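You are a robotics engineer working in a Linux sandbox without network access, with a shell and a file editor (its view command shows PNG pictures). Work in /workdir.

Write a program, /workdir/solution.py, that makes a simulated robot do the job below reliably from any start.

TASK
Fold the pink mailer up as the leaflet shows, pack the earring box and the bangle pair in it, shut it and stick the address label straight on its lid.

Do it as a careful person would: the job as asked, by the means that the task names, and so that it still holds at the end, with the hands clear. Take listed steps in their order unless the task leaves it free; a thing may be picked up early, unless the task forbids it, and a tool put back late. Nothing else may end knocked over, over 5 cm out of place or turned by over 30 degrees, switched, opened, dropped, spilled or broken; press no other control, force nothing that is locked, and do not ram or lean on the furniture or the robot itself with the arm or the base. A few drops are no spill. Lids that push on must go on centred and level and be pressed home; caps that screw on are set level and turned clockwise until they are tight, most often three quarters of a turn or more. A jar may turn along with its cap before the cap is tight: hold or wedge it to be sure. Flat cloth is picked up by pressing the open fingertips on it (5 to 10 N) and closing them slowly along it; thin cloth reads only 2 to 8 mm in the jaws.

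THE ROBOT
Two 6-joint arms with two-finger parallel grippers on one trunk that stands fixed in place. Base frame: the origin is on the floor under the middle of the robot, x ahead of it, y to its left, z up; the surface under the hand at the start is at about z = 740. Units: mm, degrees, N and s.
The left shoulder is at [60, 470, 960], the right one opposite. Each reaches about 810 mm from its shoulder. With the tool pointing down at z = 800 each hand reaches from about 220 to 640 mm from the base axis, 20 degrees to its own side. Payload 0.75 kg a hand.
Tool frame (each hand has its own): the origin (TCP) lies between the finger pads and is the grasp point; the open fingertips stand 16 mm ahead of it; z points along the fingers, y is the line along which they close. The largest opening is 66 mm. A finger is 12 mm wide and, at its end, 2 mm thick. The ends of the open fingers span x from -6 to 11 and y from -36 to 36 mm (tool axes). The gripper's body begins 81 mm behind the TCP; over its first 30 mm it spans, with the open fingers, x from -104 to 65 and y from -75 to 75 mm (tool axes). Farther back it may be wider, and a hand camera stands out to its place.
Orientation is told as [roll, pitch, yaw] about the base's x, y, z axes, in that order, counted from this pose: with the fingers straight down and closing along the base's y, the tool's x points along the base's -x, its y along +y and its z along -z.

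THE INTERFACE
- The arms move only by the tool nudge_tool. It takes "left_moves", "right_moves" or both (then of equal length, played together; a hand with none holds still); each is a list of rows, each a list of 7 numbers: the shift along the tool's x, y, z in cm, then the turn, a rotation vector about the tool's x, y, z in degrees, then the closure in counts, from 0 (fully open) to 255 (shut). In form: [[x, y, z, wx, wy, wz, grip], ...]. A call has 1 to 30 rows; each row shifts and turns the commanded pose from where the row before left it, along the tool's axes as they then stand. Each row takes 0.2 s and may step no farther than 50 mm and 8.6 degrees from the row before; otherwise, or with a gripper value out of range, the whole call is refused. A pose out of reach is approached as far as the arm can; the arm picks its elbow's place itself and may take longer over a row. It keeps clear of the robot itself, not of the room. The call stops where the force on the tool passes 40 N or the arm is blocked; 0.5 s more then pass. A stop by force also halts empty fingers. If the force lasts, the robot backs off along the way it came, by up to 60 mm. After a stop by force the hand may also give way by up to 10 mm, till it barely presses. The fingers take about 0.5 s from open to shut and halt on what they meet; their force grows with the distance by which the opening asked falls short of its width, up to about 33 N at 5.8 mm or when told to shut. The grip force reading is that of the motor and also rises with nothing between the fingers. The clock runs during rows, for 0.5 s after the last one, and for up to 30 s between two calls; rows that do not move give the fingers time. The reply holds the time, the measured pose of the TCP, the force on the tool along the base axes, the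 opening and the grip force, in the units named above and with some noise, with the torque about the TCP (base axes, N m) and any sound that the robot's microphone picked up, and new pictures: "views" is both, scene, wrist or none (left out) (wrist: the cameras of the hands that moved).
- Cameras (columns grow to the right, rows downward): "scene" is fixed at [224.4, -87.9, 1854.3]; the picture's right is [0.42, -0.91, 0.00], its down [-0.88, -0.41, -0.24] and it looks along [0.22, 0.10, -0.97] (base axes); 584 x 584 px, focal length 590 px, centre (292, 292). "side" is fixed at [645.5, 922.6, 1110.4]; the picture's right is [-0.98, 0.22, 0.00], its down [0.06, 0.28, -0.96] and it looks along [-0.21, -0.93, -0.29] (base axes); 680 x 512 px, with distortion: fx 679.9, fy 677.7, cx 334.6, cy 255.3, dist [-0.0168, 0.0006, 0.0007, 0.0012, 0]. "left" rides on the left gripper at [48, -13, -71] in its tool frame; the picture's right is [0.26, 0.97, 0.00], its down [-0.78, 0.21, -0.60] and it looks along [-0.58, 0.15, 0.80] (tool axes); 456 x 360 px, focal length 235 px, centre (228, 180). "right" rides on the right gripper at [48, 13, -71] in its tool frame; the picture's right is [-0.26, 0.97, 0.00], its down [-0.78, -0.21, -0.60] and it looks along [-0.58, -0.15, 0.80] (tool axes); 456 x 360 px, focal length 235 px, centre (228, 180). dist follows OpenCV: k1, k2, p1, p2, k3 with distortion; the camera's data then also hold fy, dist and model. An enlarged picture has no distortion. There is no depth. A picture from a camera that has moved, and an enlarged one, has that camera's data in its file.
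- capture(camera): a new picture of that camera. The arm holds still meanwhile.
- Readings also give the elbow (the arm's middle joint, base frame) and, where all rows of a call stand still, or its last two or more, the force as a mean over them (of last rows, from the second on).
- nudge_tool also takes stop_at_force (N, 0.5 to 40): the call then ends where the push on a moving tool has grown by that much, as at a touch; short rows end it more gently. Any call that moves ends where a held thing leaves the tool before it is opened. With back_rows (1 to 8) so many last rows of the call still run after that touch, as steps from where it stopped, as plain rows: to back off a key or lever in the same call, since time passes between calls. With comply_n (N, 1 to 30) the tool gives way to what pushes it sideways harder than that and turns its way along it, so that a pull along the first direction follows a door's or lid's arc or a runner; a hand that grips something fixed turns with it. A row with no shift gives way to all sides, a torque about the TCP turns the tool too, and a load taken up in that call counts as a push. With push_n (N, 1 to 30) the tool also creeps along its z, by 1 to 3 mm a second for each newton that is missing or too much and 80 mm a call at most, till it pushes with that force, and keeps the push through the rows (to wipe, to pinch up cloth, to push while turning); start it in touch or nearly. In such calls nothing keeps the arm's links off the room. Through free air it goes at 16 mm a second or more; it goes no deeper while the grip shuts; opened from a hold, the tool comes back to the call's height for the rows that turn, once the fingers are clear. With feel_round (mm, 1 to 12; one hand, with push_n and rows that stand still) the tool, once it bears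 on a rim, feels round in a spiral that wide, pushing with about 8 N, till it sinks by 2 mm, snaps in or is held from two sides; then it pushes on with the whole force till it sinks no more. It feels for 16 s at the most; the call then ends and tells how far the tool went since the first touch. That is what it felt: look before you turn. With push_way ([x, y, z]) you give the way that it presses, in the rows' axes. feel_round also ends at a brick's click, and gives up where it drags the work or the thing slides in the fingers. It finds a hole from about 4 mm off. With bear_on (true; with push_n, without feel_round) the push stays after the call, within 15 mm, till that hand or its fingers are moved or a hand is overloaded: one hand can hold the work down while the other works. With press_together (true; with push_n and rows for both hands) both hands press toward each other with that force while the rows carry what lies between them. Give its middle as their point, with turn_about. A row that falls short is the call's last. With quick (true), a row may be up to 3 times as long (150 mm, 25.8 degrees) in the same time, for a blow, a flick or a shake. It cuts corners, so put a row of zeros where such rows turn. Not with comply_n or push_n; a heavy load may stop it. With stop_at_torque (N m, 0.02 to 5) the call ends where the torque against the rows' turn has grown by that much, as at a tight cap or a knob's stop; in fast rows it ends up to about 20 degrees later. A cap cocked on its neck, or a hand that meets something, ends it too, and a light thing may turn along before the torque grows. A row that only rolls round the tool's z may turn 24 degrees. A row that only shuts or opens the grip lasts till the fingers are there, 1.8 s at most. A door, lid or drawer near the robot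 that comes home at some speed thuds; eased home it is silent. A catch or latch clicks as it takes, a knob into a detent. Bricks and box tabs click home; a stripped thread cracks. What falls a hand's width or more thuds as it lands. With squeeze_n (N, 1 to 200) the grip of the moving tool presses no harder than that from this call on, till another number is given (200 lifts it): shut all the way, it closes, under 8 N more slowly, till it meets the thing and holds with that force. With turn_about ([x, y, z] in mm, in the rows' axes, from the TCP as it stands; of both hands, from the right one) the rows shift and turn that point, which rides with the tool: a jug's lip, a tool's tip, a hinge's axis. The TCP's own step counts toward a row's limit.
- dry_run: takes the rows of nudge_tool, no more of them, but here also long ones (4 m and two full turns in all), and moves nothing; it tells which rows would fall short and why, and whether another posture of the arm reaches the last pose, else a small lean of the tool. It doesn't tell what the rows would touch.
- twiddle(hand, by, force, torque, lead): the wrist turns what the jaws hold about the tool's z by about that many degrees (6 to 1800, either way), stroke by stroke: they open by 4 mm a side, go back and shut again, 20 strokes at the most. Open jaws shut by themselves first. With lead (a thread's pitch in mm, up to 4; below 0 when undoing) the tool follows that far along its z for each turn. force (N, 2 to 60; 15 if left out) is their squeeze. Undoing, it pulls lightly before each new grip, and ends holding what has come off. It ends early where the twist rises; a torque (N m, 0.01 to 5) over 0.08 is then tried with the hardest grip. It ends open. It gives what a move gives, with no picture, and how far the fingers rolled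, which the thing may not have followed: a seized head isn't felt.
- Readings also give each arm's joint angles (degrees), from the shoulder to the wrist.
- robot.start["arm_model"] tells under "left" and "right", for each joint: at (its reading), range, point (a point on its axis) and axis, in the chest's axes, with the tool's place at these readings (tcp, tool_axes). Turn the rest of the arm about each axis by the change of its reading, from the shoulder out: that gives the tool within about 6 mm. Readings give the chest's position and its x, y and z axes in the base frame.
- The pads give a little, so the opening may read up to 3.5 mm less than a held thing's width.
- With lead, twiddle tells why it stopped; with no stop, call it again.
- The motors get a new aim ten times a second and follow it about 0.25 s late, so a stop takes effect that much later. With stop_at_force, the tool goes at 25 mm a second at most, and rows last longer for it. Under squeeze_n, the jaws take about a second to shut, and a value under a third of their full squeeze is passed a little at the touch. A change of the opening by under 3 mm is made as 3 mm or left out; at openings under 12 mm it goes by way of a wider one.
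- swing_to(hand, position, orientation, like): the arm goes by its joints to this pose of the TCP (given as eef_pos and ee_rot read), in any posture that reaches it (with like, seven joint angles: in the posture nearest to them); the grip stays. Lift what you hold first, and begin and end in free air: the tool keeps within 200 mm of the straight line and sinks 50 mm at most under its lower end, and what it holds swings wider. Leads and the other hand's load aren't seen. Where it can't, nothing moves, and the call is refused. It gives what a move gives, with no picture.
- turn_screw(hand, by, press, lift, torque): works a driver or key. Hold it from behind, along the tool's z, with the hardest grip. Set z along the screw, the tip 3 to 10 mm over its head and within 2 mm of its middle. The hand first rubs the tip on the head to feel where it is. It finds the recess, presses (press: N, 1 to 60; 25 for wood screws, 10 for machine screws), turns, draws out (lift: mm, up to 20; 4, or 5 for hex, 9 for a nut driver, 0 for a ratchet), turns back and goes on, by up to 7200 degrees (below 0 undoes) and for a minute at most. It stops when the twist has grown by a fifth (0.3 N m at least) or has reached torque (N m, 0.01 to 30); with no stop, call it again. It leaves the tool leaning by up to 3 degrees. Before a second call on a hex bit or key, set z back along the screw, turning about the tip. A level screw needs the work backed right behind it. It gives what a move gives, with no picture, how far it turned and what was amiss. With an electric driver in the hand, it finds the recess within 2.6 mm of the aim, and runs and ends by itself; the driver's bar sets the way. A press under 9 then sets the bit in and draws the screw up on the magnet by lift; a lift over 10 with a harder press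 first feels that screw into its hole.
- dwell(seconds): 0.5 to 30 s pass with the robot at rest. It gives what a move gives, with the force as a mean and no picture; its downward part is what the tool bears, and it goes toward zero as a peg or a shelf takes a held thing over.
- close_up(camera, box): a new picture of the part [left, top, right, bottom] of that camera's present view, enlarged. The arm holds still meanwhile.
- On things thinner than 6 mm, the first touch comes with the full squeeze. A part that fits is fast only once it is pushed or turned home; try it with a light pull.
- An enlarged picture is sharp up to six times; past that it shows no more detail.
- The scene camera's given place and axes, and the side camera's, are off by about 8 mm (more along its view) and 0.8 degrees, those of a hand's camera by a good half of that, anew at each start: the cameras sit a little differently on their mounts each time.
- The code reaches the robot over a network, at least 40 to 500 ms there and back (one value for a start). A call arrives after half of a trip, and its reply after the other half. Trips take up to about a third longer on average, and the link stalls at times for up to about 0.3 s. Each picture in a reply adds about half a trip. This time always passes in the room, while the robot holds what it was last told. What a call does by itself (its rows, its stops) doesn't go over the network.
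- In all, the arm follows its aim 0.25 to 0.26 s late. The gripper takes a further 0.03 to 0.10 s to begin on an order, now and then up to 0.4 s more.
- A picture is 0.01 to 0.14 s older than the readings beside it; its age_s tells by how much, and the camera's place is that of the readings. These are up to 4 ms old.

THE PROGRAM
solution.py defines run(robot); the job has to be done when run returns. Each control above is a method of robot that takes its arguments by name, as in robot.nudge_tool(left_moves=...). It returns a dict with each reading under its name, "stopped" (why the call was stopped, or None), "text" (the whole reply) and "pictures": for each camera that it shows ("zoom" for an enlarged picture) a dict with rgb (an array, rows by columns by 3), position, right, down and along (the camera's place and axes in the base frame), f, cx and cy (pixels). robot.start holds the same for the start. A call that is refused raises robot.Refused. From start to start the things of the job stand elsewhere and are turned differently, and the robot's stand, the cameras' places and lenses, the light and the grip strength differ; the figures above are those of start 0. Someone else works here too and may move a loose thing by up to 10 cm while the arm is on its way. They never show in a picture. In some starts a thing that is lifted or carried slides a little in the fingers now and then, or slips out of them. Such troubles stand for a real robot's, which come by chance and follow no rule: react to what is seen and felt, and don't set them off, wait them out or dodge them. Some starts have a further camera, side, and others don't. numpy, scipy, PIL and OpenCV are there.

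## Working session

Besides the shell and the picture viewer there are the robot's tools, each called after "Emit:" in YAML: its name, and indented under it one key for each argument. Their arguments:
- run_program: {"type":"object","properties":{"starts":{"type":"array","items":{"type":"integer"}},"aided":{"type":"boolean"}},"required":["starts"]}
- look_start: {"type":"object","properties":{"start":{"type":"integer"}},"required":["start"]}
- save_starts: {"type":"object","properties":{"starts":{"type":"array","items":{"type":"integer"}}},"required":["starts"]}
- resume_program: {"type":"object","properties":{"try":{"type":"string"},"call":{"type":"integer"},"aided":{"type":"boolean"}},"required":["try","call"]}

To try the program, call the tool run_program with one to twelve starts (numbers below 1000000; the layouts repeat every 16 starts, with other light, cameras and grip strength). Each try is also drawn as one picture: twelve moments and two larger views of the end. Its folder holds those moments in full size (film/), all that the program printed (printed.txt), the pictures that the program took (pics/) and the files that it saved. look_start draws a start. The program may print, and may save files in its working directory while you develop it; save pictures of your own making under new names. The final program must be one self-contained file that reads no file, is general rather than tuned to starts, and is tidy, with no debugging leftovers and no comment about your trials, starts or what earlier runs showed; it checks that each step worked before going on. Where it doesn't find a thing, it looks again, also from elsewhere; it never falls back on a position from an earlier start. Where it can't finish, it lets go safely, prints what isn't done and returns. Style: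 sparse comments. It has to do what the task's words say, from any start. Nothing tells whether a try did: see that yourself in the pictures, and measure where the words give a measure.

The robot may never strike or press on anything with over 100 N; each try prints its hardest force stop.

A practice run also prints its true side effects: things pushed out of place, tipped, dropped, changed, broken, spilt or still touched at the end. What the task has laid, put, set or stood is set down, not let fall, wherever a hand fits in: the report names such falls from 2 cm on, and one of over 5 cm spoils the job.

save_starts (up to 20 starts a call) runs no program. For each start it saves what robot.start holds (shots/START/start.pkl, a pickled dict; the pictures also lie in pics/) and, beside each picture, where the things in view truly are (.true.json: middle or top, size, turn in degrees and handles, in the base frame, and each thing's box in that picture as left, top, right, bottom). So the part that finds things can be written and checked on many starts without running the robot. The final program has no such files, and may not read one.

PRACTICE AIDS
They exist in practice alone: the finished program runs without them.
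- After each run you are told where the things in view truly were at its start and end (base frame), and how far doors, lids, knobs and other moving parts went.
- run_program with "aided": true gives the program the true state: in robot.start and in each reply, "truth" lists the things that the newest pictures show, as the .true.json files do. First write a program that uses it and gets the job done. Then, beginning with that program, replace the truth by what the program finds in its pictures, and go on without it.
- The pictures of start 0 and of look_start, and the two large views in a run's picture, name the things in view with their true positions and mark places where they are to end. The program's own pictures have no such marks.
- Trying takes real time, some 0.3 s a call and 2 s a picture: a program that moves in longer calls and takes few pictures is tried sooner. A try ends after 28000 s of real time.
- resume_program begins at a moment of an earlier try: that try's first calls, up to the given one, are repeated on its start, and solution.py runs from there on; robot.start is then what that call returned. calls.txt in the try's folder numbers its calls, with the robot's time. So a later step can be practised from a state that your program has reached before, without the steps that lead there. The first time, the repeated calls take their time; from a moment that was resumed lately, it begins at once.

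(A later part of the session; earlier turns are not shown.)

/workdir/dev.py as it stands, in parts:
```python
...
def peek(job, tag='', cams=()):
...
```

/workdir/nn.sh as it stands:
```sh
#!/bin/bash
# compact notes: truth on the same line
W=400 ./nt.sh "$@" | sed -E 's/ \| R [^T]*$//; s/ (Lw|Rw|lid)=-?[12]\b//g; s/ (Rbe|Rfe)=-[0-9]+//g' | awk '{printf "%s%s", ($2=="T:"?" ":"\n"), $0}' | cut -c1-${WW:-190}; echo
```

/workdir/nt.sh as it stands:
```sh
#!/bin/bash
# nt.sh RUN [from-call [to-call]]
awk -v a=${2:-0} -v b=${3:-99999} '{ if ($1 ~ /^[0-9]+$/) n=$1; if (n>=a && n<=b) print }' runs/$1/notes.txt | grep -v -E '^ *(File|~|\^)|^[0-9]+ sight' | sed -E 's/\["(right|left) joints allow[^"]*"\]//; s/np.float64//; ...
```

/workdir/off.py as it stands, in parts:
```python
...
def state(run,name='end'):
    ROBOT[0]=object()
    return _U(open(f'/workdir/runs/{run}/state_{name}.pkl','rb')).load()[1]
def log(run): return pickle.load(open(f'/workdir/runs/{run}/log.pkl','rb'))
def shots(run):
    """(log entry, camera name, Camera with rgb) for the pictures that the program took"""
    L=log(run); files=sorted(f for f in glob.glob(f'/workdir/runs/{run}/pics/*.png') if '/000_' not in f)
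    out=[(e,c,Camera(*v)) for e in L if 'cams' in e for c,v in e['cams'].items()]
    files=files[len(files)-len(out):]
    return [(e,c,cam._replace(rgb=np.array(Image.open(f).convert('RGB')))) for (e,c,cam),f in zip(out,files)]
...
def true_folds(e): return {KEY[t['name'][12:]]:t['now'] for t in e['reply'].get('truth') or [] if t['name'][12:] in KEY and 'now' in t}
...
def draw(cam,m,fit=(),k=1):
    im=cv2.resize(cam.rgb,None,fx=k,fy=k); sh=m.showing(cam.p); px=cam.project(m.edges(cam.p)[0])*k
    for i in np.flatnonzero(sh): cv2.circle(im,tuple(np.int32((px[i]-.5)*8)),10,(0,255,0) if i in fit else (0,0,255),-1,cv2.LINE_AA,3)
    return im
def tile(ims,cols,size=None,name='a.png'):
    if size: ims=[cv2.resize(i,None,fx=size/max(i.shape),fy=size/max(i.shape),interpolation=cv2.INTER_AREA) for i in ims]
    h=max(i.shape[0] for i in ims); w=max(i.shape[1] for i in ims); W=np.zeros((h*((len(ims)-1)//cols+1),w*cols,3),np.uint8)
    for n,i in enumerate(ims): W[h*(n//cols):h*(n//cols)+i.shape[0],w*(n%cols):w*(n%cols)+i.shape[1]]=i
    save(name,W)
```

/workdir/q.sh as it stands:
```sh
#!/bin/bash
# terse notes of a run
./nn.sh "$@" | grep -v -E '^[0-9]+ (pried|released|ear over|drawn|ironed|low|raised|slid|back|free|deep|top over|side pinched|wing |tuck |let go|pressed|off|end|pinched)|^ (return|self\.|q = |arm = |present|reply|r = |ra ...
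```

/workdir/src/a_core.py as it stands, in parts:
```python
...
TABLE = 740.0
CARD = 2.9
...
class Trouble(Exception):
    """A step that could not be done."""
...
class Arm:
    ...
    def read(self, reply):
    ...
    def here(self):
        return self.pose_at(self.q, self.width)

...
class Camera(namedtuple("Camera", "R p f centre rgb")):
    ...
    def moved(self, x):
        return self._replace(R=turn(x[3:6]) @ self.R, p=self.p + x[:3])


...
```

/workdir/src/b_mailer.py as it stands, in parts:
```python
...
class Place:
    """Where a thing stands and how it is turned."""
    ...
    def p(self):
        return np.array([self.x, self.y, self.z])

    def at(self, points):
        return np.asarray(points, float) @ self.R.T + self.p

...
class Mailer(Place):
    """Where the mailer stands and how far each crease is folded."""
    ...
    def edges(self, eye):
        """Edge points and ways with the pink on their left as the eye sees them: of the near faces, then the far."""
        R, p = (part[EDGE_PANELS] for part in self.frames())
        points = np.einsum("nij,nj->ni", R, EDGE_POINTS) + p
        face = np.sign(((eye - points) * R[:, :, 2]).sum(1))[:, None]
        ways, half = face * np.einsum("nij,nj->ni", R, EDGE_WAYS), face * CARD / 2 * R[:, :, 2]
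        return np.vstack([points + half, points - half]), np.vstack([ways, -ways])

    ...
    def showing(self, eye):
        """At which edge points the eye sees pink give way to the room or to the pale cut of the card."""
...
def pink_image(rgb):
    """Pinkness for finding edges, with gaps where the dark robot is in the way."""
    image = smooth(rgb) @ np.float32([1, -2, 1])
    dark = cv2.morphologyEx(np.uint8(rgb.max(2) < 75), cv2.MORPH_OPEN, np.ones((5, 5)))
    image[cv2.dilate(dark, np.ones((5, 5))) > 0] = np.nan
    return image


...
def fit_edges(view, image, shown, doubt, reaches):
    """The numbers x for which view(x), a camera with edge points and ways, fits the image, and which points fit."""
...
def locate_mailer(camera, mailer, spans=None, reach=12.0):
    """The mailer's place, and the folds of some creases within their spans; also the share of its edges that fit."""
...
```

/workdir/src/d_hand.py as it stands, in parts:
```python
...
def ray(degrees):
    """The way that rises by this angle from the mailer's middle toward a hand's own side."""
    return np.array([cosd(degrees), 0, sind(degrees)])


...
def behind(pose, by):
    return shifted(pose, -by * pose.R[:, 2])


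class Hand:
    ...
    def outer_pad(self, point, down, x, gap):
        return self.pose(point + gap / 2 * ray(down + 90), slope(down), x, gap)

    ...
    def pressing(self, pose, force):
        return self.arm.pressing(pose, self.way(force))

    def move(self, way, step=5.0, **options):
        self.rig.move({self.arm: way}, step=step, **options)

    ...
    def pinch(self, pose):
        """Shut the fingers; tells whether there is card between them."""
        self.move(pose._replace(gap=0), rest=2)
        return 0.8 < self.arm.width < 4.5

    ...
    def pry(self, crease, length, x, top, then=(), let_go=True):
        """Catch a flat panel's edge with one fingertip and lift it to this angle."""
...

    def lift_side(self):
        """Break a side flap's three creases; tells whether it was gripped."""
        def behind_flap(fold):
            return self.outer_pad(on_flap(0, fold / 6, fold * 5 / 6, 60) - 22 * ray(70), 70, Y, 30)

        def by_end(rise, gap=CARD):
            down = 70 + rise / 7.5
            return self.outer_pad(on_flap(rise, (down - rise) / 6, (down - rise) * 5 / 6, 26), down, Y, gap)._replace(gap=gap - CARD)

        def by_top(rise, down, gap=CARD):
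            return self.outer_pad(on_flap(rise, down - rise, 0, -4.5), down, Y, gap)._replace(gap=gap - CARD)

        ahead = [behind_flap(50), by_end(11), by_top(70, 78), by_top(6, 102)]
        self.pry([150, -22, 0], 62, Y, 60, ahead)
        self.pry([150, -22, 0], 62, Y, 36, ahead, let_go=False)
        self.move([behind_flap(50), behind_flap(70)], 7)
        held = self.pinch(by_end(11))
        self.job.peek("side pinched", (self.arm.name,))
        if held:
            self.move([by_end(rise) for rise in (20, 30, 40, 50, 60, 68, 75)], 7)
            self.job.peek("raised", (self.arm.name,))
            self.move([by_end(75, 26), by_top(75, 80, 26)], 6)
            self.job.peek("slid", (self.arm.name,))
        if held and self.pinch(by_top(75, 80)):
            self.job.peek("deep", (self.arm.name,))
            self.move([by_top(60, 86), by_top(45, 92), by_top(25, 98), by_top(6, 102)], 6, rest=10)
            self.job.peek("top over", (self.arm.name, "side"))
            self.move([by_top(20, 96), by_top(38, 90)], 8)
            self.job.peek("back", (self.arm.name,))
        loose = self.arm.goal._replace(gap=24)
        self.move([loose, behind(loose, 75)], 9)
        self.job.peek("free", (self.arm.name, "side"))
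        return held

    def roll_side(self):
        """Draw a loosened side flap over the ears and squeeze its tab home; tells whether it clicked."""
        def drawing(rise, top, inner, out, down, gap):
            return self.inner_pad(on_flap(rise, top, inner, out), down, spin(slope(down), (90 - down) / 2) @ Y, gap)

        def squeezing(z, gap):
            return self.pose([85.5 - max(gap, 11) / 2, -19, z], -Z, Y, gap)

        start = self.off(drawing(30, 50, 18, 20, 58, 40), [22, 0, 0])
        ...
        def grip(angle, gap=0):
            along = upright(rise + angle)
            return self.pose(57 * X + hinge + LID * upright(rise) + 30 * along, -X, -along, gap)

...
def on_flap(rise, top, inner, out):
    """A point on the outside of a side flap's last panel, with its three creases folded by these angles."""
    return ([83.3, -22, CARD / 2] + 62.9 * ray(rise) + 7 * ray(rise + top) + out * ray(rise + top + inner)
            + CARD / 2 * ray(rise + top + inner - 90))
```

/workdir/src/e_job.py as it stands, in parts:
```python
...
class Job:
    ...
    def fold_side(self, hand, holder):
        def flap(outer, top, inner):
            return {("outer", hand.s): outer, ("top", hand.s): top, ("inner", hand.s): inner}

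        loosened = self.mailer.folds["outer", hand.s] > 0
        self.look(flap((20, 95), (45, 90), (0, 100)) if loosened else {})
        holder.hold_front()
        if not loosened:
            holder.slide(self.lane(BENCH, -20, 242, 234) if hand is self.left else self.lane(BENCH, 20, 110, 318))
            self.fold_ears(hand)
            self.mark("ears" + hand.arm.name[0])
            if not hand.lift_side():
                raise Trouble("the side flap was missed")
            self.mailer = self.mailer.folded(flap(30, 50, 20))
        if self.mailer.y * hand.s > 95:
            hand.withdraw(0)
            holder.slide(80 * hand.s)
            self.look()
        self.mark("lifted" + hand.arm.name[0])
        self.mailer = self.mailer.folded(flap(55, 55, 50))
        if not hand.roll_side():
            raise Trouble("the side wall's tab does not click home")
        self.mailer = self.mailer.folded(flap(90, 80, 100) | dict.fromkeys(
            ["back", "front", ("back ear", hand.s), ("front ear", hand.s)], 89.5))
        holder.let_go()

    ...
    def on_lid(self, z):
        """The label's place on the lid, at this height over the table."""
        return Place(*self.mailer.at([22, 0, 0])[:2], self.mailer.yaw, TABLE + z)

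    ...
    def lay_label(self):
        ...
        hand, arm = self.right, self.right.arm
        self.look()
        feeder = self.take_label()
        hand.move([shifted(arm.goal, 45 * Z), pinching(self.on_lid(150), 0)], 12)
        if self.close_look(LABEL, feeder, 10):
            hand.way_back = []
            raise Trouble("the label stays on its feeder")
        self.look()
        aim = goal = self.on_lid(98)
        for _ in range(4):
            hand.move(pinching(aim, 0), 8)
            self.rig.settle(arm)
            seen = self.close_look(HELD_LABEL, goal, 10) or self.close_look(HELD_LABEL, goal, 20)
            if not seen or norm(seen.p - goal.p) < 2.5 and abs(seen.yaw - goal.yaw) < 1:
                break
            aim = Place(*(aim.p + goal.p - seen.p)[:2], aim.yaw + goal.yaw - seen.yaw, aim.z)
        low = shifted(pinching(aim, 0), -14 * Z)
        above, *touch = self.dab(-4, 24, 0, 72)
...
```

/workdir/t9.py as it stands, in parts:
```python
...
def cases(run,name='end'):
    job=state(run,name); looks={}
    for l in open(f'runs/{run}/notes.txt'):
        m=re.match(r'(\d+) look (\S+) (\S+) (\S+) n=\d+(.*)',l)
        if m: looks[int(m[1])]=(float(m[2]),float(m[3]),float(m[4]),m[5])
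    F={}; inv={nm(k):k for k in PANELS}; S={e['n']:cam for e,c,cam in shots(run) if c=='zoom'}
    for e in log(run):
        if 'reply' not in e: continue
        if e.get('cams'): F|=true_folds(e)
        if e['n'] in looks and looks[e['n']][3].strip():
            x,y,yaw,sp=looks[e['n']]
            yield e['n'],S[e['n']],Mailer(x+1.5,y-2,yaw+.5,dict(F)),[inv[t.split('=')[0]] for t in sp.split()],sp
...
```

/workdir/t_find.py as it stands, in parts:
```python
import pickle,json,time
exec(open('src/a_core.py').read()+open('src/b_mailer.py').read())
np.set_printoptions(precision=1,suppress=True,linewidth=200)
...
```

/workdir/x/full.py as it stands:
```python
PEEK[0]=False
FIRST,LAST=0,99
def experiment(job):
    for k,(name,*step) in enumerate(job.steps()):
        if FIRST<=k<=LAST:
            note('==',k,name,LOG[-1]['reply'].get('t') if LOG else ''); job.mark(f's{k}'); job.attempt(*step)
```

View /workdir/a.png

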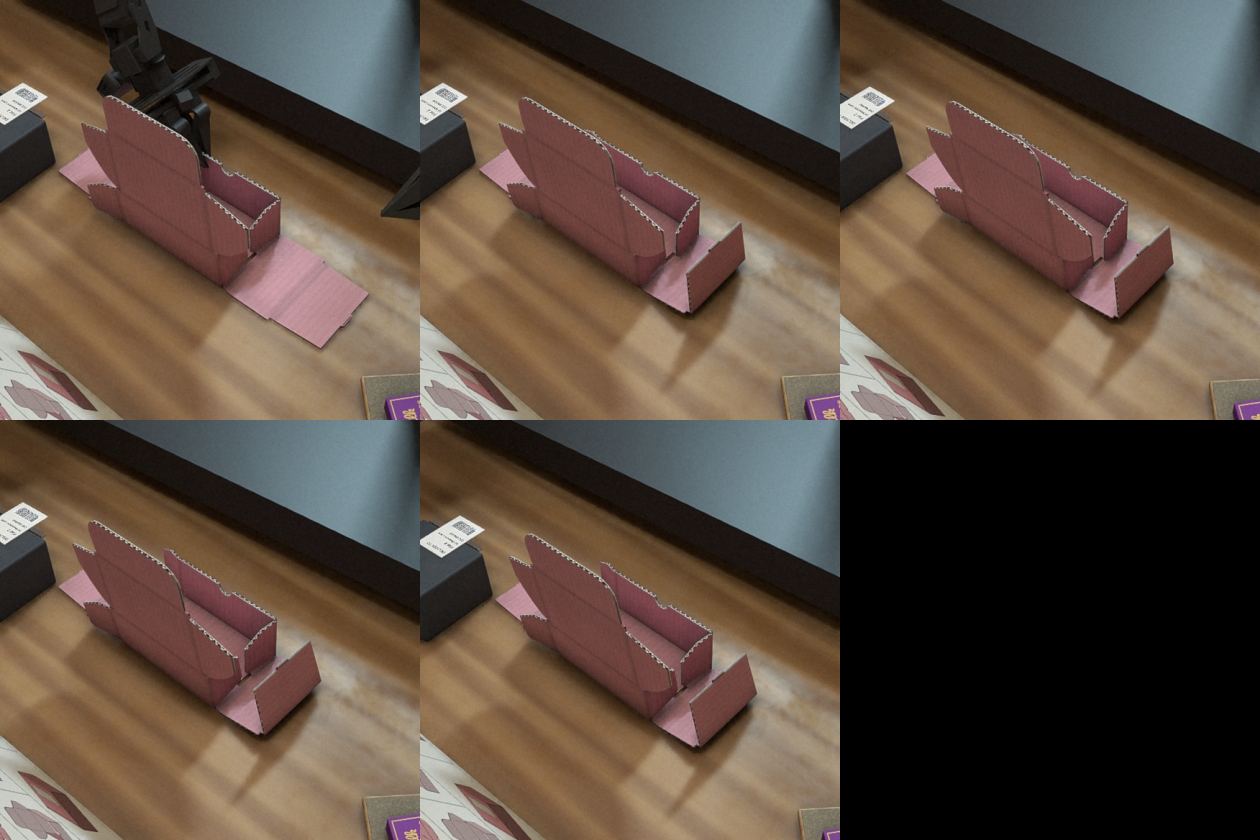

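```bash
cd /workdir && python3 - <<'E'
def sub(p,a,b):
    s=open(p).read(); assert s.count(a)==1,(p,a,s.count(a)); open(p,'w').write(s.replace(a,b))
A,C,D,E='src/a_core.py','src/c_things.py','src/d_hand.py','src/e_job.py'
s=open(D).read()
old=s[s.index('    def lift_side(self):'):s.index('    def roll_side(self):')]
new='''    def lift_side(self):
        """Break a side flap's three creases: pry up its end, raise it by that, and fold its top over in a deeper grip."""
        def behind_flap(fold):
            return self.outer_pad(on_flap(0, fold / 6, fold * 5 / 6, 60) - 22 * ray(70), 70, Y, 30)

        def by_end(rise, gap=CARD):
            down = 70 - rise / 21
            return self.outer_pad(on_flap(rise, (down - rise) / 6, (down - rise) * 5 / 6, 26), down, Y, gap)._replace(gap=gap - CARD)

        def by_top(rise, down, gap=CARD):
            return self.outer_pad(on_flap(rise, down - rise, 0, -4.5), down, Y, gap)._replace(gap=gap - CARD)

        def deepen():
            for push in (3, 7):
                self.move([by_end(84, 16), self.pressing(by_top(84, 66, 16), -push * ray(66))], 4, rest=1)
                self.job.peek("slid", (self.arm.name,))
                if self.arm.here.p[2] < by_top(84, 66, 16).p[2] + 6:
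                    return self.pinch(by_top(84, 66))
            return False

        ahead = [behind_flap(50), by_end(11), by_top(84, 66), by_top(6, 102)]
        self.pry([150, -22, 0], 62, Y, 60, ahead)
        self.pry([150, -22, 0], 62, Y, 36, ahead, let_go=False)
        self.move([behind_flap(50), behind_flap(70)], 7)
        if not self.pinch(by_end(11)):
            raise Trouble("the side flap was missed")
        self.job.peek("side pinched", (self.arm.name,))
        self.move([by_end(rise) for rise in (20, 30, 40, 50, 60, 68, 76, 84)], 7)
        self.job.peek("raised", (self.arm.name,))
        if deepen():
            self.job.peek("deep", (self.arm.name,))
            self.move([by_top(72, 78), by_top(60, 86), by_top(45, 92), by_top(25, 98), by_top(6, 102)], 6, rest=10)
            self.job.peek("top over", (self.arm.name, "side"))
            self.move([by_top(20, 96), by_top(40, 90)], 8)
            self.job.peek("back", (self.arm.name,))
        loose = self.arm.goal._replace(gap=24)
        self.move([loose, behind(loose, 75)], 9)
        self.job.peek("free", (self.arm.name, "side"))

'''
open(D,'w').write(s.replace(old,new))
sub(E,'''            if not hand.lift_side():
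                raise Trouble("the side flap was missed")
''','''            hand.lift_side()
''')
sub(E,'''        aim = goal = self.on_lid(98)
''','''        aim = goal = Place(*self.on_lid(0).at([-1, 3, 0])[:2], self.mailer.yaw + 1, TABLE + 98)
''')
E
(python3 t14.py 15 4 1 > m1.txt 2>&1 & python3 t14.py 11 5 14 > m2.txt 2>&1; wait); cat m1.txt m2.txt | cut -c1-220; python3 build.py x/full.py
```

```text
15 [ -82. -135.  -80.   -3.  -38.  -38.   10.] t=916 sw=14 [429.0, -462.0, 815.0] -115.0
4 [-69. -66. -66.  29.  -6.  -6.  61.] t=876 sw=10 [310.0, -379.0, 815.0] -73.0
1 [-20.  -8.  -8.  84.  84.  84. 124.] t=848 sw=14 [396.0, -325.0, 815.0] -67.0
11 [ 10.  26.  26.  80.  80.  80. 149.] t=864 sw=14 [362.0, -293.0, 815.0] -72.0
5 [ 17.  17.  17.  80.  80.  80. 133.] t=866 sw=15 [336.0, -276.0, 815.0] -105.0
    s9 plate right 3 ['lay_label:feeder = self.take_label()', 'take_label:hand.move(shifted(pinching(place, 0), place.R @ [0, -30, 30]), 3)']
14 [-20.  39.  39.  80.  80.  80. 155.] t=871 sw=15 [398.0, -256.0, 815.0] -89.0
```

Emit:
run_program:
  starts: [30,60]
  aided: true

```text
start 30: the program ran to its end; ended at 1029 s after 493 calls; force stops 0; side effects: none; picture: runs/059_start30/film.png
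truly, at the start (base frame, mm): pink mailer middle [236.0, -1.0, 741.0], turned -97.0 degrees; earring box middle [434.0, 373.0, 760.0], turned -133.0 degrees; pink mailer inside top [240.0, -1.0, 743.0], turned -97.0 degrees; bangle pair middle [365.0, 452.0, 761.0], turned -139.0 degrees; address label middle [398.0, -256.0, 815.0], turned -89.0 degrees; order board middle [398.0, 415.0, 745.0], turned -139.0 degrees; pink mailer back wall middle [319.0, -11.0, 741.0], turned to -0.0 degrees (shut 90.0, open 0.0); pink mailer lid middle [400.0, -21.0, 741.0], turned to -0.0 degrees (shut 90.0, open 0.0); pink mailer right lid wing middle [388.0, -115.0, 741.0], turned to 0.0 degrees (shut 90.0, open 0.0); pink mailer right back ear middle [305.0, -112.0, 741.0], turned to 0.0 degrees (shut 90.0, open 0.0); pink mailer left lid wing middle [411.0, 73.0, 741.0], turned to 0.0 degrees (shut 90.0, open 0.0); pink mailer left back ear middle [330.0, 91.0, 741.0], turned to 0.0 degrees (shut 90.0, open 0.0); pink mailer tuck flap middle [477.0, -31.0, 741.0], turned to -0.0 degrees (shut 90.0, open 0.0); pink mailer right outer wall middle [222.0, -115.0, 741.0], turned to -0.0 degrees (shut 90.0, open 0.0); pink mailer left outer wall middle [251.0, 114.0, 741.0], turned to -0.0 degrees (shut 90.0, open 0.0); pink mailer right wall top middle [218.0, -149.0, 741.0], turned to -0.0 degrees (shut 90.0, open 0.0)
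truly, at the end (base frame, mm): pink mailer middle [361.0, 160.0, 741.0], turned -91.0 degrees; earring box middle [372.0, 121.0, 752.0], turned -176.0 degrees; pink mailer inside top [365.0, 160.0, 743.0], turned -91.0 degrees; bangle pair middle [367.0, 193.0, 753.0], turned -172.0 degrees; address label middle [363.0, 137.0, 804.0], turned -89.0 degrees; order board middle [398.0, 415.0, 745.0], turned -139.0 degrees; pink mailer left wall top middle [362.0, 240.0, 805.0], turned to 82.4 degrees (shut 90.0, open 0.0); pink mailer left outer wall middle [362.0, 244.0, 773.0], turned to 89.6 degrees (shut 90.0, open 0.0); pink mailer left front ear middle [333.0, 241.0, 772.0], turned to 89.5 degrees (shut 90.0, open 0.0); pink mailer left inner wall middle [362.0, 236.0, 775.0], turned to 96.9 degrees (shut 90.0, open 0.0); pink mailer left back ear middle [390.0, 240.0, 771.0], turned to 89.5 degrees (shut 90.0, open 0.0); pink mailer left lid wing middle [363.0, 231.0, 779.0], turned to 92.1 degrees (shut 90.0, open 0.0); pink mailer right wall top middle [360.0, 80.0, 805.0], turned to 81.9 degrees (shut 90.0, open 0.0); pink mailer lid middle [361.0, 160.0, 802.0], turned to 91.5 degrees (shut 90.0, open 0.0); label feeder middle [446.0, -256.0, 777.0], turned -89.0 degrees; pink mailer right lid wing middle [362.0, 90.0, 779.0], turned to 95.6 degrees (shut 90.0, open 0.0)
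truly, parts that move: pink mailer back wall turns from 90 (shut) to 0 (open) degrees: -0 at the start, -0 to 146.6 on the way, 91.1 at the end; pink mailer lid turns from 90 (shut) to 0 (open) degrees: -0 at the start, -0.7 to 91.5 on the way, 91.5 at the end; pink mailer right lid wing turns from 90 (shut) to 0 (open) degrees: 0 at the start, 0 to 172 on the way, 95.6 at the end; pink mailer right back ear turns from 90 (shut) to 0 (open) degrees: 0 at the start, -24.5 to 163 on the way, 89.5 at the end; pink mailer left lid wing turns from 90 (shut) to 0 (open) degrees: 0 at the start, -12.5 to 168.8 on the way, 92.1 at the end; pink mailer left back ear turns from 90 (shut) to 0 (open) degrees: 0 at the start, -40.4 to 165 on the way, 89.5 at the end; pink mailer tuck flap turns from 90 (shut) to 0 (open) degrees: -0 at the start, -0.1 to 119.4 on the way, 88.1 at the end; pink mailer right outer wall turns from 90 (shut) to 0 (open) degrees: -0 at the start, -13.3 to 90.5 on the way, 89.6 at the end

start 60: the program ran to its end; ended at 31 s after 27 calls; force stops 0; side effects: none; picture: runs/059_start60/film.png
truly, at the start (base frame, mm): pink mailer middle [327.0, -100.0, 741.0], turned -82.0 degrees; earring box middle [389.0, 270.0, 760.0], turned 100.0 degrees; pink mailer inside top [331.0, -100.0, 743.0], turned -82.0 degrees; bangle pair middle [494.0, 279.0, 761.0], turned 94.0 degrees; address label middle [332.0, -434.0, 815.0], turned -100.0 degrees; pink mailer left inner wall middle [300.0, 82.0, 741.0], turned to -0.0 degrees (shut 90.0, open 0.0); pink mailer left wall top middle [305.0, 48.0, 741.0], turned to -0.0 degrees (shut 90.0, open 0.0); pink mailer left outer wall middle [310.0, 13.0, 741.0], turned to -0.0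 degrees (shut 90.0, open 0.0); pink mailer left back ear middle [392.0, 13.0, 741.0], turned to 0.0 degrees (shut 90.0, open 0.0); pink mailer right outer wall middle [343.0, -214.0, 741.0], turned to -0.0 degrees (shut 90.0, open 0.0); pink mailer front wall middle [245.0, -112.0, 741.0], turned to 0.0 degrees (shut 90.0, open 0.0); pink mailer right front ear middle [261.0, -214.0, 741.0], turned to -0.0 degrees (shut 90.0, open 0.0); pink mailer back wall middle [409.0, -88.0, 741.0], turned to -0.0 degrees (shut 90.0, open 0.0); pink mailer right wall top middle [348.0, -249.0, 741.0], turned to -0.0 degrees (shut 90.0, open 0.0); pink mailer right back ear middle [422.0, -190.0, 741.0], turned to 0.0 degrees (shut 90.0, open 0.0); pink mailer left lid wing middle [475.0, 18.0, 741.0], turned to 0.0 degrees (shut 90.0, open 0.0)
truly, at the end (base frame, mm): pink mailer middle [327.0, -100.0, 741.0], turned -82.0 degrees; earring box middle [389.0, 270.0, 760.0], turned 100.0 degrees; pink mailer inside top [331.0, -100.0, 743.0], turned -82.0 degrees; bangle pair middle [494.0, 279.0, 761.0], turned 94.0 degrees; address label middle [332.0, -434.0, 815.0], turned -100.0 degrees; label feeder middle [379.0, -442.0, 777.0], turned -100.0 degrees; pink mailer right inner wall middle [353.0, -282.0, 741.0], turned to -0.0 degrees (shut 90.0, open 0.0); pink mailer right wall top middle [348.0, -249.0, 741.0], turned to -0.0 degrees (shut 90.0, open 0.0); order board middle [444.0, 275.0, 745.0], turned 94.0 degrees; pink mailer right front ear middle [261.0, -214.0, 741.0], turned to -0.0 degrees (shut 90.0, open 0.0); pink mailer right outer wall middle [343.0, -214.0, 741.0], turned to -0.0 degrees (shut 90.0, open 0.0)
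truly, parts that move: pink mailer left inner wall turns from 90 (shut) to 0 (open) degrees: -0 at the start, -0 to -0 on the way, -0 at the end; pink mailer left wall top turns from 90 (shut) to 0 (open) degrees: -0 at the start, -0 to -0 on the way, -0 at the end; pink mailer left outer wall turns from 90 (shut) to 0 (open) degrees: -0 at the start, -0 to -0 on the way, -0 at the end; pink mailer left back ear turns from 90 (shut) to 0 (open) degrees: 0 at the start, 0 to 0 on the way, 0 at the end; pink mailer right outer wall turns from 90 (shut) to 0 (open) degrees: -0 at the start, -0 to -0 on the way, -0 at the end; pink mailer front wall turns from 90 (shut) to 0 (open) degrees: 0 at the start, 0 to 0 on the way, 0 at the end; pink mailer right front ear turns from 90 (shut) to 0 (open) degrees: -0 at the start, -0 to -0 on the way, -0 at the end; pink mailer back wall turns from 90 (shut) to 0 (open) degrees: -0 at the start, -0 to -0 on the way, -0 at the end
              like=np.insert(like, 2, 0).tolist())["stopped"]:
                     ^^^^^^^^^^^^^^^^^^^^^^^^^^^^^^^^^^^^
  File "solution.py", line 1695, in _logged
    q={a.name: a.q.copy() for a in self.arms}, qc={a.name: a.solve(*a.aim, a.q[4]) for a in self.arms}, cams={})
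                                                           ~~~~~~~^^^^^^^^^^^^^^^^
  File "solution.py", line 138, in solve
    arm = self.wrist_to(p - self.HAND * R[:, 2])
  File "solution.py", line 130, in wrist_to
    raise Trouble(f"out of the {self.name} arm's reach")
<run_path>.Trouble: out of the left arm's reach
```

```bash
cd /workdir; ./q.sh 059_start30; grep -E '^[0-9]+ (raised|slid|deep|top over|back|drawn|ironed|low|wing|tuck [3bin]|let go|pressed) ' runs/059_start30/notes.txt | sed -E 's/\[.(left|right) joints.*//' | cut -c1-160; head -30 runs/059_start60/notes.txt | cut -c1-200; python3 - <<'E'
import sys; sys.argv=['x']
from off import *
for e in log('059_start60')[-12:]: print(e['n'],e['name'],e['q']['left'],e['qc']['left'],e['reply']['text'][-100:].replace('\n',' '))
E
```

```text
0 == 0 find the things 
55 survey [([-0.5, -0.3, 0.2, 1.3, 0.6, -1.7]), ([0.7, -0.4, 0.3, -1.1, -0.9, 2.3])] [('earring box', ([429.9, 371.5, 751. ]), 48), ('bangle pair', ([360.7, 450.6, 751. ]
56 look 236 -1 -96.9 s=0.68
56 == 1 fold the back wall up None
57 look 236 -1 -96.9 s=0.67 B=0
68 look 304 -18 -89.7 s=0.72
92 look 303 -18 -89.7 s=0.49 B=87 T: B=87 Rfe=1 Rw=3 
94 == 2 fold the front wall up 173.3
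96 look 303 -21 -90.0 s=0.42 F=1 T: Lbe=-13 Rw=3 
108 look 362 40 -89.5 s=0.39 T: Lbe=-13 Rw=3 
131 look 371 39 -89.4 s=0.22 F=85 T: B=83 F=88 Rw=3 
133 == 3 lock the left side wall 260.8
135 look 370 37 -89.7 s=0.19 T: Lbe=-13 Rw=3 
142 look 368 39 -89.5 s=0.51 B=82 Lbe=-13 Lfe=-9 T: B=82 Lfe=-13 Rw=3 
151 look 368 39 -89.7 s=0.58 B=76 Lbe=96 Lfe=-8 T: B=76 Lbe=95 Lfe=-13 Rw=3 
158 look 368 39 -89.6 s=0.45 B=88 Lbe=96 Lfe=-8 T: B=87 Lbe=95 Lfe=-13 Rw=3 
166 look 368 39 -89.7 s=0.46 B=88 Lbe=96 Lfe=98 T: B=87 Lbe=95 Lfe=96 Rw=3 
193  SOUND ['heard: click']
193 squeezed L [-80.6 -17.5 8.6] miss [0.8 2.6 5.9] w 10.7 F [-2 -1 12] ['heard: click']
197 == 4 lock the right side wall 420.5
199 look 369 40 -90.1 s=0.41 T: Rw=3 
210 look 359 123 -89.3 s=0.45 Rfe=0
212 TROUBLE (arm, *arm.forward(aim), aim)
 if not self.call("swing_to", hand=arm.name, position=p.tolist(), orientation=angles.tolist(),
      like=np.insert(like, 2, 0).tolist())["stopped"]:
<run_path>.Trouble: swing_to was refused: it found no way there; nothing moved
220 look 360 123 -89.3 s=0.42 T: Rw=3 
228 look 362 123 -89.1 s=0.41 Rfe=0
238 look 362 124 -88.8 s=0.45 Rfe=0 T: Rbe=94 
247 look 361 124 -88.7 s=0.46 T: Rbe=94 
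275 look 361 82 -89.1 s=0.35 T: Rbe=94 Ro=30 
281  SOUND ['stopped in row 7 (right hand): the held thing left the tool
285  SOUND ['heard: click']
285 squeezed R [77.7 -16.3 9.2] miss [-3.9 3.7 7.5] w 9.2 F [-2 1 6] ['heard: click']
289 == 5 pack the earring box 609.0
292 look 362 83 -88.6 s=0.35 T: Rw=3 
297 seen earring box (([1.7, 1.4, -1. ]), 0, 750) [434.0, 373.0, 760.0]
302 gripped L [-287.8 79.3 15.9] miss [2. 1.3 0.9] w 48.5 F [0 -2 1]
309 down L [17.9 8.7 7.5] miss [0.9 0.7 1.1] w 48.5 F [0 0 1] 
314 lies earring box (([16. , 7.5, 2.9]), 0) [16. 8.6 12. ] 314  T: Rw=3 
320 lies earring box (([36.4, 10.9, 2.9]), 4) [36.1 12.1 12. ] 320  T: Rw=3 
322 == 6 pack the bangle pair 664.5
324 look 363 85 -89.6 s=0.35 lid=0 T: Rw=3 
328 seen bangle pair (([1.5, 1.4, -1.6]), -30, 749) [365.0, 452.0, 761.0]
331 gripped L [-343.3 21.5 18.2] miss [0.5 3.8 0.8] w 3.0 F [0 -1 2]
335 down L [-0.3 8.3 10.4] miss [0.9 0.3 1. ] w 3.0 F [0 0 1] 
340 lies bangle pair (([-31.8, 5.8, 2.9]), 0) [-31.4 7.3 13. ] 340 
342 == 7 fold the lid's right wing 700.5
345 look 363 83 -89.5 s=0.43 lid=0 Rw=4 T: Rw=3 
359 look 361 155 -89.9 s=0.41 lid=0 Rw=4
376 look 361 158 -90.8 s=0.38 Rw=49 T: Rw=91 
386 look 362 158 -90.6 s=0.37 Rw=92 T: Rw=97 
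388 == 8 shut the lid 788.9
390 look 362 155 -90.2 s=0.40 tuck=-2 T: Rw=96 
405 look 362 155 -91.1 s=0.39 tuck=58 Lw=0 T: Rw=96 tuck=59 
415 look 360 153 -90.8 s=0.28 lid=-0 tuck=56 Lw=98 T: Lw=92 Rw=96 tuck=59 
429 look 364 154 -90.4 s=0.32 lid=89 tuck=54 T: Lw=92 lid=92 Rw=96 tuck=88 LABEL [410.1 36.5 75. ] yaw -89.0 tilt 0
431 == 9 lay the label on the lid 894.5
433 look 365 154 -90.3 s=0.27 T: lid=92 Rw=96 tuck=88 LABEL [410.2 35.2 75. ] yaw -89.0 tilt 0
441 close address label [0.1 0. 0. ] -0.1 s=1.00 441  T: Rw=96 LABEL [410.2 35.2 75. ] yaw -89.0 tilt 0
452 close address label [0. 0. 0.] 0.0 s=0.00 452  T: Lw=92 lid=92 Rw=96 tuck=88 LABEL [27.3 5.4 141. ] yaw -91.0 tilt 19
454 look 364 155 -90.6 s=0.19 T: Lw=92 lid=92 Rw=96 tuck=88 LABEL [27.5 5.9 141. ] yaw -91.0 tilt 19
457 close address label [2.9 2.5 0. ] -1.4 s=0.73 457  T: Lw=92 lid=92 Rw=96 tuck=88 LABEL [23.5 7.9 92. ] yaw -90.0 tilt 19 z [822.0, 842.0] siz
459 close address label [-0.7 -1.2 0. ] 0.1 s=0.78 459  T: Lw=92 lid=92 Rw=96 tuck=88 LABEL [20.5 3.8 92. ] yaw -89.0 tilt 19 z [822.0, 842.0] si
464 tacked L [18.9 24.1 66.4] miss [5.1 4.9 10.6] w 0.0 F [0 0 13]
470 == 10 press the label down 970.7
472 look 361 158 -90.1 s=0.27 T: Lw=92 lid=92 tuck=88 LABEL [21.5 3. 64. ] yaw -89.0 tilt 3
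482 look 362 158 -90.2 s=0.25 T: Lw=92 lid=92 Rw=96 LABEL [21.2 2.4 64. ] yaw -89.0 tilt 3
492 look 360 159 -90.3 s=0.25 T: Lw=92 lid=92 Rw=96 LABEL [21.9 2.6 64. ] yaw -89.0 tilt 3
493 close address label [0.4 0.8 0. ] 0.1 s=0.83 493  T: Lw=92 lid=92 Rw=96 LABEL [21.9 2.6 64. ] yaw -89.0 tilt 3
179 raised L [-106.8 -23.3 89.3] miss [-5.2 -1.3 -5.4] w 1.9 F [-2 -2 -3] 
180 slid L [-79.1 -21.2 73.9] miss [5.7 3.3 7.6] w 12.6 F [-3 -3 11] 
181 deep L [-88.7 -19.4 70.1] miss [2.2 2.6 3.8] w 2.2 F [0 2 3] 
182 top over L [-146.1 -19.2 12. ] miss [-0.7 2.8 1.5] w 2.2 F [-3 0 2] 
183 back L [-135.2 -19.4 43.5] miss [-3.7 2.6 -0.9] w 2.2 F [-2 2 2] 
189 drawn L [-89.7 -22.1 53.9] miss [1.3 -0.1 1.6] w 58.1 F [-4 -2 3] 
190 ironed L [-72.6 -19.1 46.3] miss [2. 5.9 5.4] w 34.0 F [0 -1 5] 
191 low L [-68.4 -16.2 10.9] miss [0.1 2.8 1.9] w 35.5 F [-3 -2 4] 
263 raised R [104.6 -21.3 93.1] miss [3. 0.7 -1.6] w 1.9 F [5 -4 1] 
264 slid R [81.6 -19.7 74.2] miss [-3.7 5.5 9.8] w 12.2 F [5 -3 8] 
265 deep R [89.2 -20.3 68.2] miss [-1.6 1.7 1.9] w 2.2 F [-3 2 0] 
266 top over L [-35.1 -53.1 45.4] miss [5.4 5.1 8.8] w 2.2 F [0 1 15] | R [143.5 -20. 13.1] miss [-1.8 2. 2.7] w 2.2 F [4 -2 2] 
267 back R [130.8 -20.1 44.5] miss [-0.7 1.9 0.2] w 2.2 F [-2 2 0] 
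278 drawn L [-34.8 -52. 45.5] miss [5.9 5. 10.6] w 2.2 F [1 0 14] | R [89. -21.6 55.1] miss [-2. 0.4 2.8] w 58.1 F [3 -3 3] 
279 ironed R [71.6 -18.1 48.9] miss [-3.7 7.1 10.1] w 34.0 F [3 0 6] 
280 low R [66. -18.1 11.8] miss [-2.5 0.9 2.8] w 32.9 F [2 -1 2] 
369 wing 85 L [-84.2 -16.1 68.4] miss [4.4 11. 13. ] w 57.7 F [-2 -2 25] | R [84. 50.2 120.7] miss [6.3 6.6 -1.9] w 65.9 F [5 -2 2] 
370 wing flat L [-85. -16.2 68.3] miss [3.6 10.9 12.9] w 57.7 F [-2 -1 23] | R [42. 48.5 122.3] miss [2.5 0.7 -0.2] w 7.0 F [3 -3 1] 
380 wing 85 L [-81.3 -17.5 68.5] miss [4.1 11.3 13.1] w 58.1 F [-1 -1 22] | R [78.8 39.9 122.3] miss [1. -2.5 -0.1] w 64.8 F [3 -2 2] 
381 wing flat R [42.4 48.7 123.1] miss [3. 2.2 0.6] w 7.4 F [4 -2 1] 
409 wing 85 L [-82.6 44.7 122.6] miss [-4.9 3. 0.4] w 65.5 F [-2 4 -1] | R [84.8 -14.4 67.2] miss [-13.5 11.4 34.8] w 57.7 F [3 0 22] 
410 wing flat L [-43.2 47.3 122.1] miss [-3.8 1.5 -0.3] w 8.5 F [-1 -1 0] 
420 tuck 3 L [-0.2 5.6 135.5] miss [1.2 5.1 8.6] w 29.2 F [1 1 6] 
423 let go L [-1.5 -45.3 75.2] miss [0.1 2. -0.3] w 64.4 F [2 3 -2] 
424 pressed L [-3. -50.2 56.3] miss [5.4 6.1 11.9] w 64.0 F [-6 -4 20] 
0 == 0 find the things 
6 sight 197
7 TROUBLE ^^^^^^^^^^^^^^^^^^^^^^^^^^^^^
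 File "solution.py", line 1889, in _checked
 return _play(self, tracks, **k)
 File "solution.py", line 313, in play
 reply = self.call("nudge_tool", views="none", **moves, **options)
 File "solution.py", line 1695, in _logged
 q={a.name: a.q.copy() for a in self.arms}, qc={a.name: a.solve(*a.aim, a.q[4]) for a in self.arms}, cams={})
               ~~~~~~~^^^^^^^^^^^^^^^^
 File "solution.py", line 138, in solve
 arm = self.wrist_to(p - self.HAND * R[:, 2])
 File "solution.py", line 130, in wrist_to
 raise Trouble(f"out of the {self.name} arm's reach")
<run_path>.Trouble: out of the left arm's reach

14 TROUBLE  ~~~~~~~~~^^^^^^^^^^^^^^^^^^^^^^^^^^^^^^^^^^^^^^^^^^^^^^^^^^^^^^^^^^^^^^^^^^^^^^^^^^^^^
      like=np.insert(like, 2, 0).tolist())["stopped"]:
      ^^^^^^^^^^^^^^^^^^^^^^^^^^^^^^^^^^^^
 File "solution.py", line 1695, in _logged
 q={a.name: a.q.copy() for a in self.arms}, qc={a.name: a.solve(*a.aim, a.q[4]) for a in self.arms}, cams={})
               ~~~~~~~^^^^^^^^^^^^^^^^
 File "solution.py", line 138, in solve
 arm = self.wrist_to(p - self.HAND * R[:, 2])
 File "solution.py", line 130, in wrist_to
 raise Trouble(f"out of the {self.name} arm's reach")
<run_path>.Trouble: out of the left arm's reach

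21 TROUBLE  ~~~~~~~~~^^^^^^^^^^^^^^^^^^^^^^^^^^^^^^^^^^^^^^^^^^^^^^^^^^^^^^^^^^^^^^^^^^^^^^^^^^^^^
      like=np.insert(like, 2, 0).tolist())["stopped"]:
1 swing_to [-10.1 -24.4 118.4   0.1  86.  -10.3] [53.5 24.2 65.6 -0.  91.7 53.2] position: [-0.1, -0.0, 959.9] chest axes: [[1.0, 0.0001, 0.0], [-0.0001, 1.0, 0.0], [0.0, 0.0, 1.0]]
2 swing_to [-10.1 -24.5 118.5   0.1  85.9 -10.3] [-10.1 -25.3 118.5   0.   85.8 -10.1] position: [-0.1, -0.0, 959.9] chest axes: [[1.0, -0.0001, 0.0], [0.0001, 1.0, 0.0], [0.0, 0.0, 1.0]]
3 capture [-10.1 -24.5 118.5   0.1  85.9 -10.3] [-10.1 -25.3 118.5   0.   85.8 -10.1] taken
4 nudge_tool [67.7 50.1 38.1 -0.  92.1 67.3] [67.7 50.4 35.7 -0.1 92.6 67.6]  chest position: [-0.1, -0.0, 959.9] chest axes: [[1.0, 0.0, 0.0], [0.0, 1.0, 0.0], [0.0, 0.0, 1.0]]
5 nudge_tool [67.7 50.1 38.1 -0.  92.  67.3] [67.7 50.4 35.7 -0.1 92.6 67.6]  chest position: [-0.1, -0.0, 959.9] chest axes: [[1.0, 0.0, 0.0], [0.0, 1.0, 0.0], [0.0, 0.0, 1.0]]
6 capture [67.7 50.1 38.1 -0.  92.  67.3] [67.7 50.4 35.7 -0.1 92.6 67.6] taken
```

```bash
cd /workdir && ./nt.sh 059_start30 199 250 | grep -E 'look|T:' | cut -c1-150; cat > t25.py <<'E'
from off import *
run=sys.argv[1]; S=shots(run); ims=[]
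for spec in sys.argv[2:]:
    n,st=spec.split(':'); n=int(n)
    e,c,cam=[s for s in S if s[0]['n']<=n and s[1]=='zoom'][-1]
    job=state(run,st); m=job.mailer
    import re
    l=[x for x in open(f'runs/{run}/notes.txt') if x.startswith(f'{n} look')][0].split()
    m=Mailer(float(l[2]),float(l[3]),float(l[4]),m.folds|true_folds(e))
    m,s=locate_mailer(cam,m,{},4); 
    x,fit=fit_edges(lambda x:(cam,*m.moved(x).edges(cam.p)),pink_image(cam.rgb),lambda x:m.showing(cam.p),np.array([.1,.1,.1]),[2.5])
    print(n,cam.rgb.shape,cam.p,round(s,2),len(fit),m.showing(cam.p).sum())
    ims.append(draw(cam,m,set(fit)))
tile(ims,2,620)
E
python3 t25.py 059_start30 135:s3 238:s4 376:s7 454:s9
```

```text
199 look 369 40 -90.1 s=0.41 T: Lw=1 Lt=80 lid=1 Rbe=-11 Rfe=-18 Rw=3 | [-0.4 -0. 1. ] 0 0
210 look 359 123 -89.3 s=0.45 B=89 Rbe=-11 Rfe=0 T: B=89 Li=99 Lw=1 Lt=81 | [-1.5 1.7 2. ] -1 0
220 look 360 123 -89.3 s=0.42 T: Lw=1 Lt=81 Rbe=-11 Rw=3 | [-0.9 2.3 1. ] -1 0
228 look 362 123 -89.1 s=0.41 B=90 Rbe=-10 Rfe=0 T: B=89 Li=99 Lw=1 Lt=81 | [-1.2 0.9 2. ] 0 0
238 look 362 124 -88.8 s=0.45 B=91 Rfe=0 T: B=90 Li=99 Lw=1 Lt=81 Rbe=94 | [-1.4 1.3 2. ] -0 0
247 look 361 124 -88.7 s=0.46 B=90 T: B=90 Li=99 Lw=1 Lt=81 Rbe=94 | [-1.1 1.7 2. ] -0 0
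135 (584, 584, 3) [ 813.2  495.7 1466.6] 0.19 88 452
238 (584, 584, 3) [ 813.2  495.7 1466.6] 0.45 121 341
376 (584, 584, 3) [ 813.2  495.7 1466.6] 0.35 87 352
454 (584, 584, 3) [ 813.2  495.7 1466.6] 0.17 51 324
```

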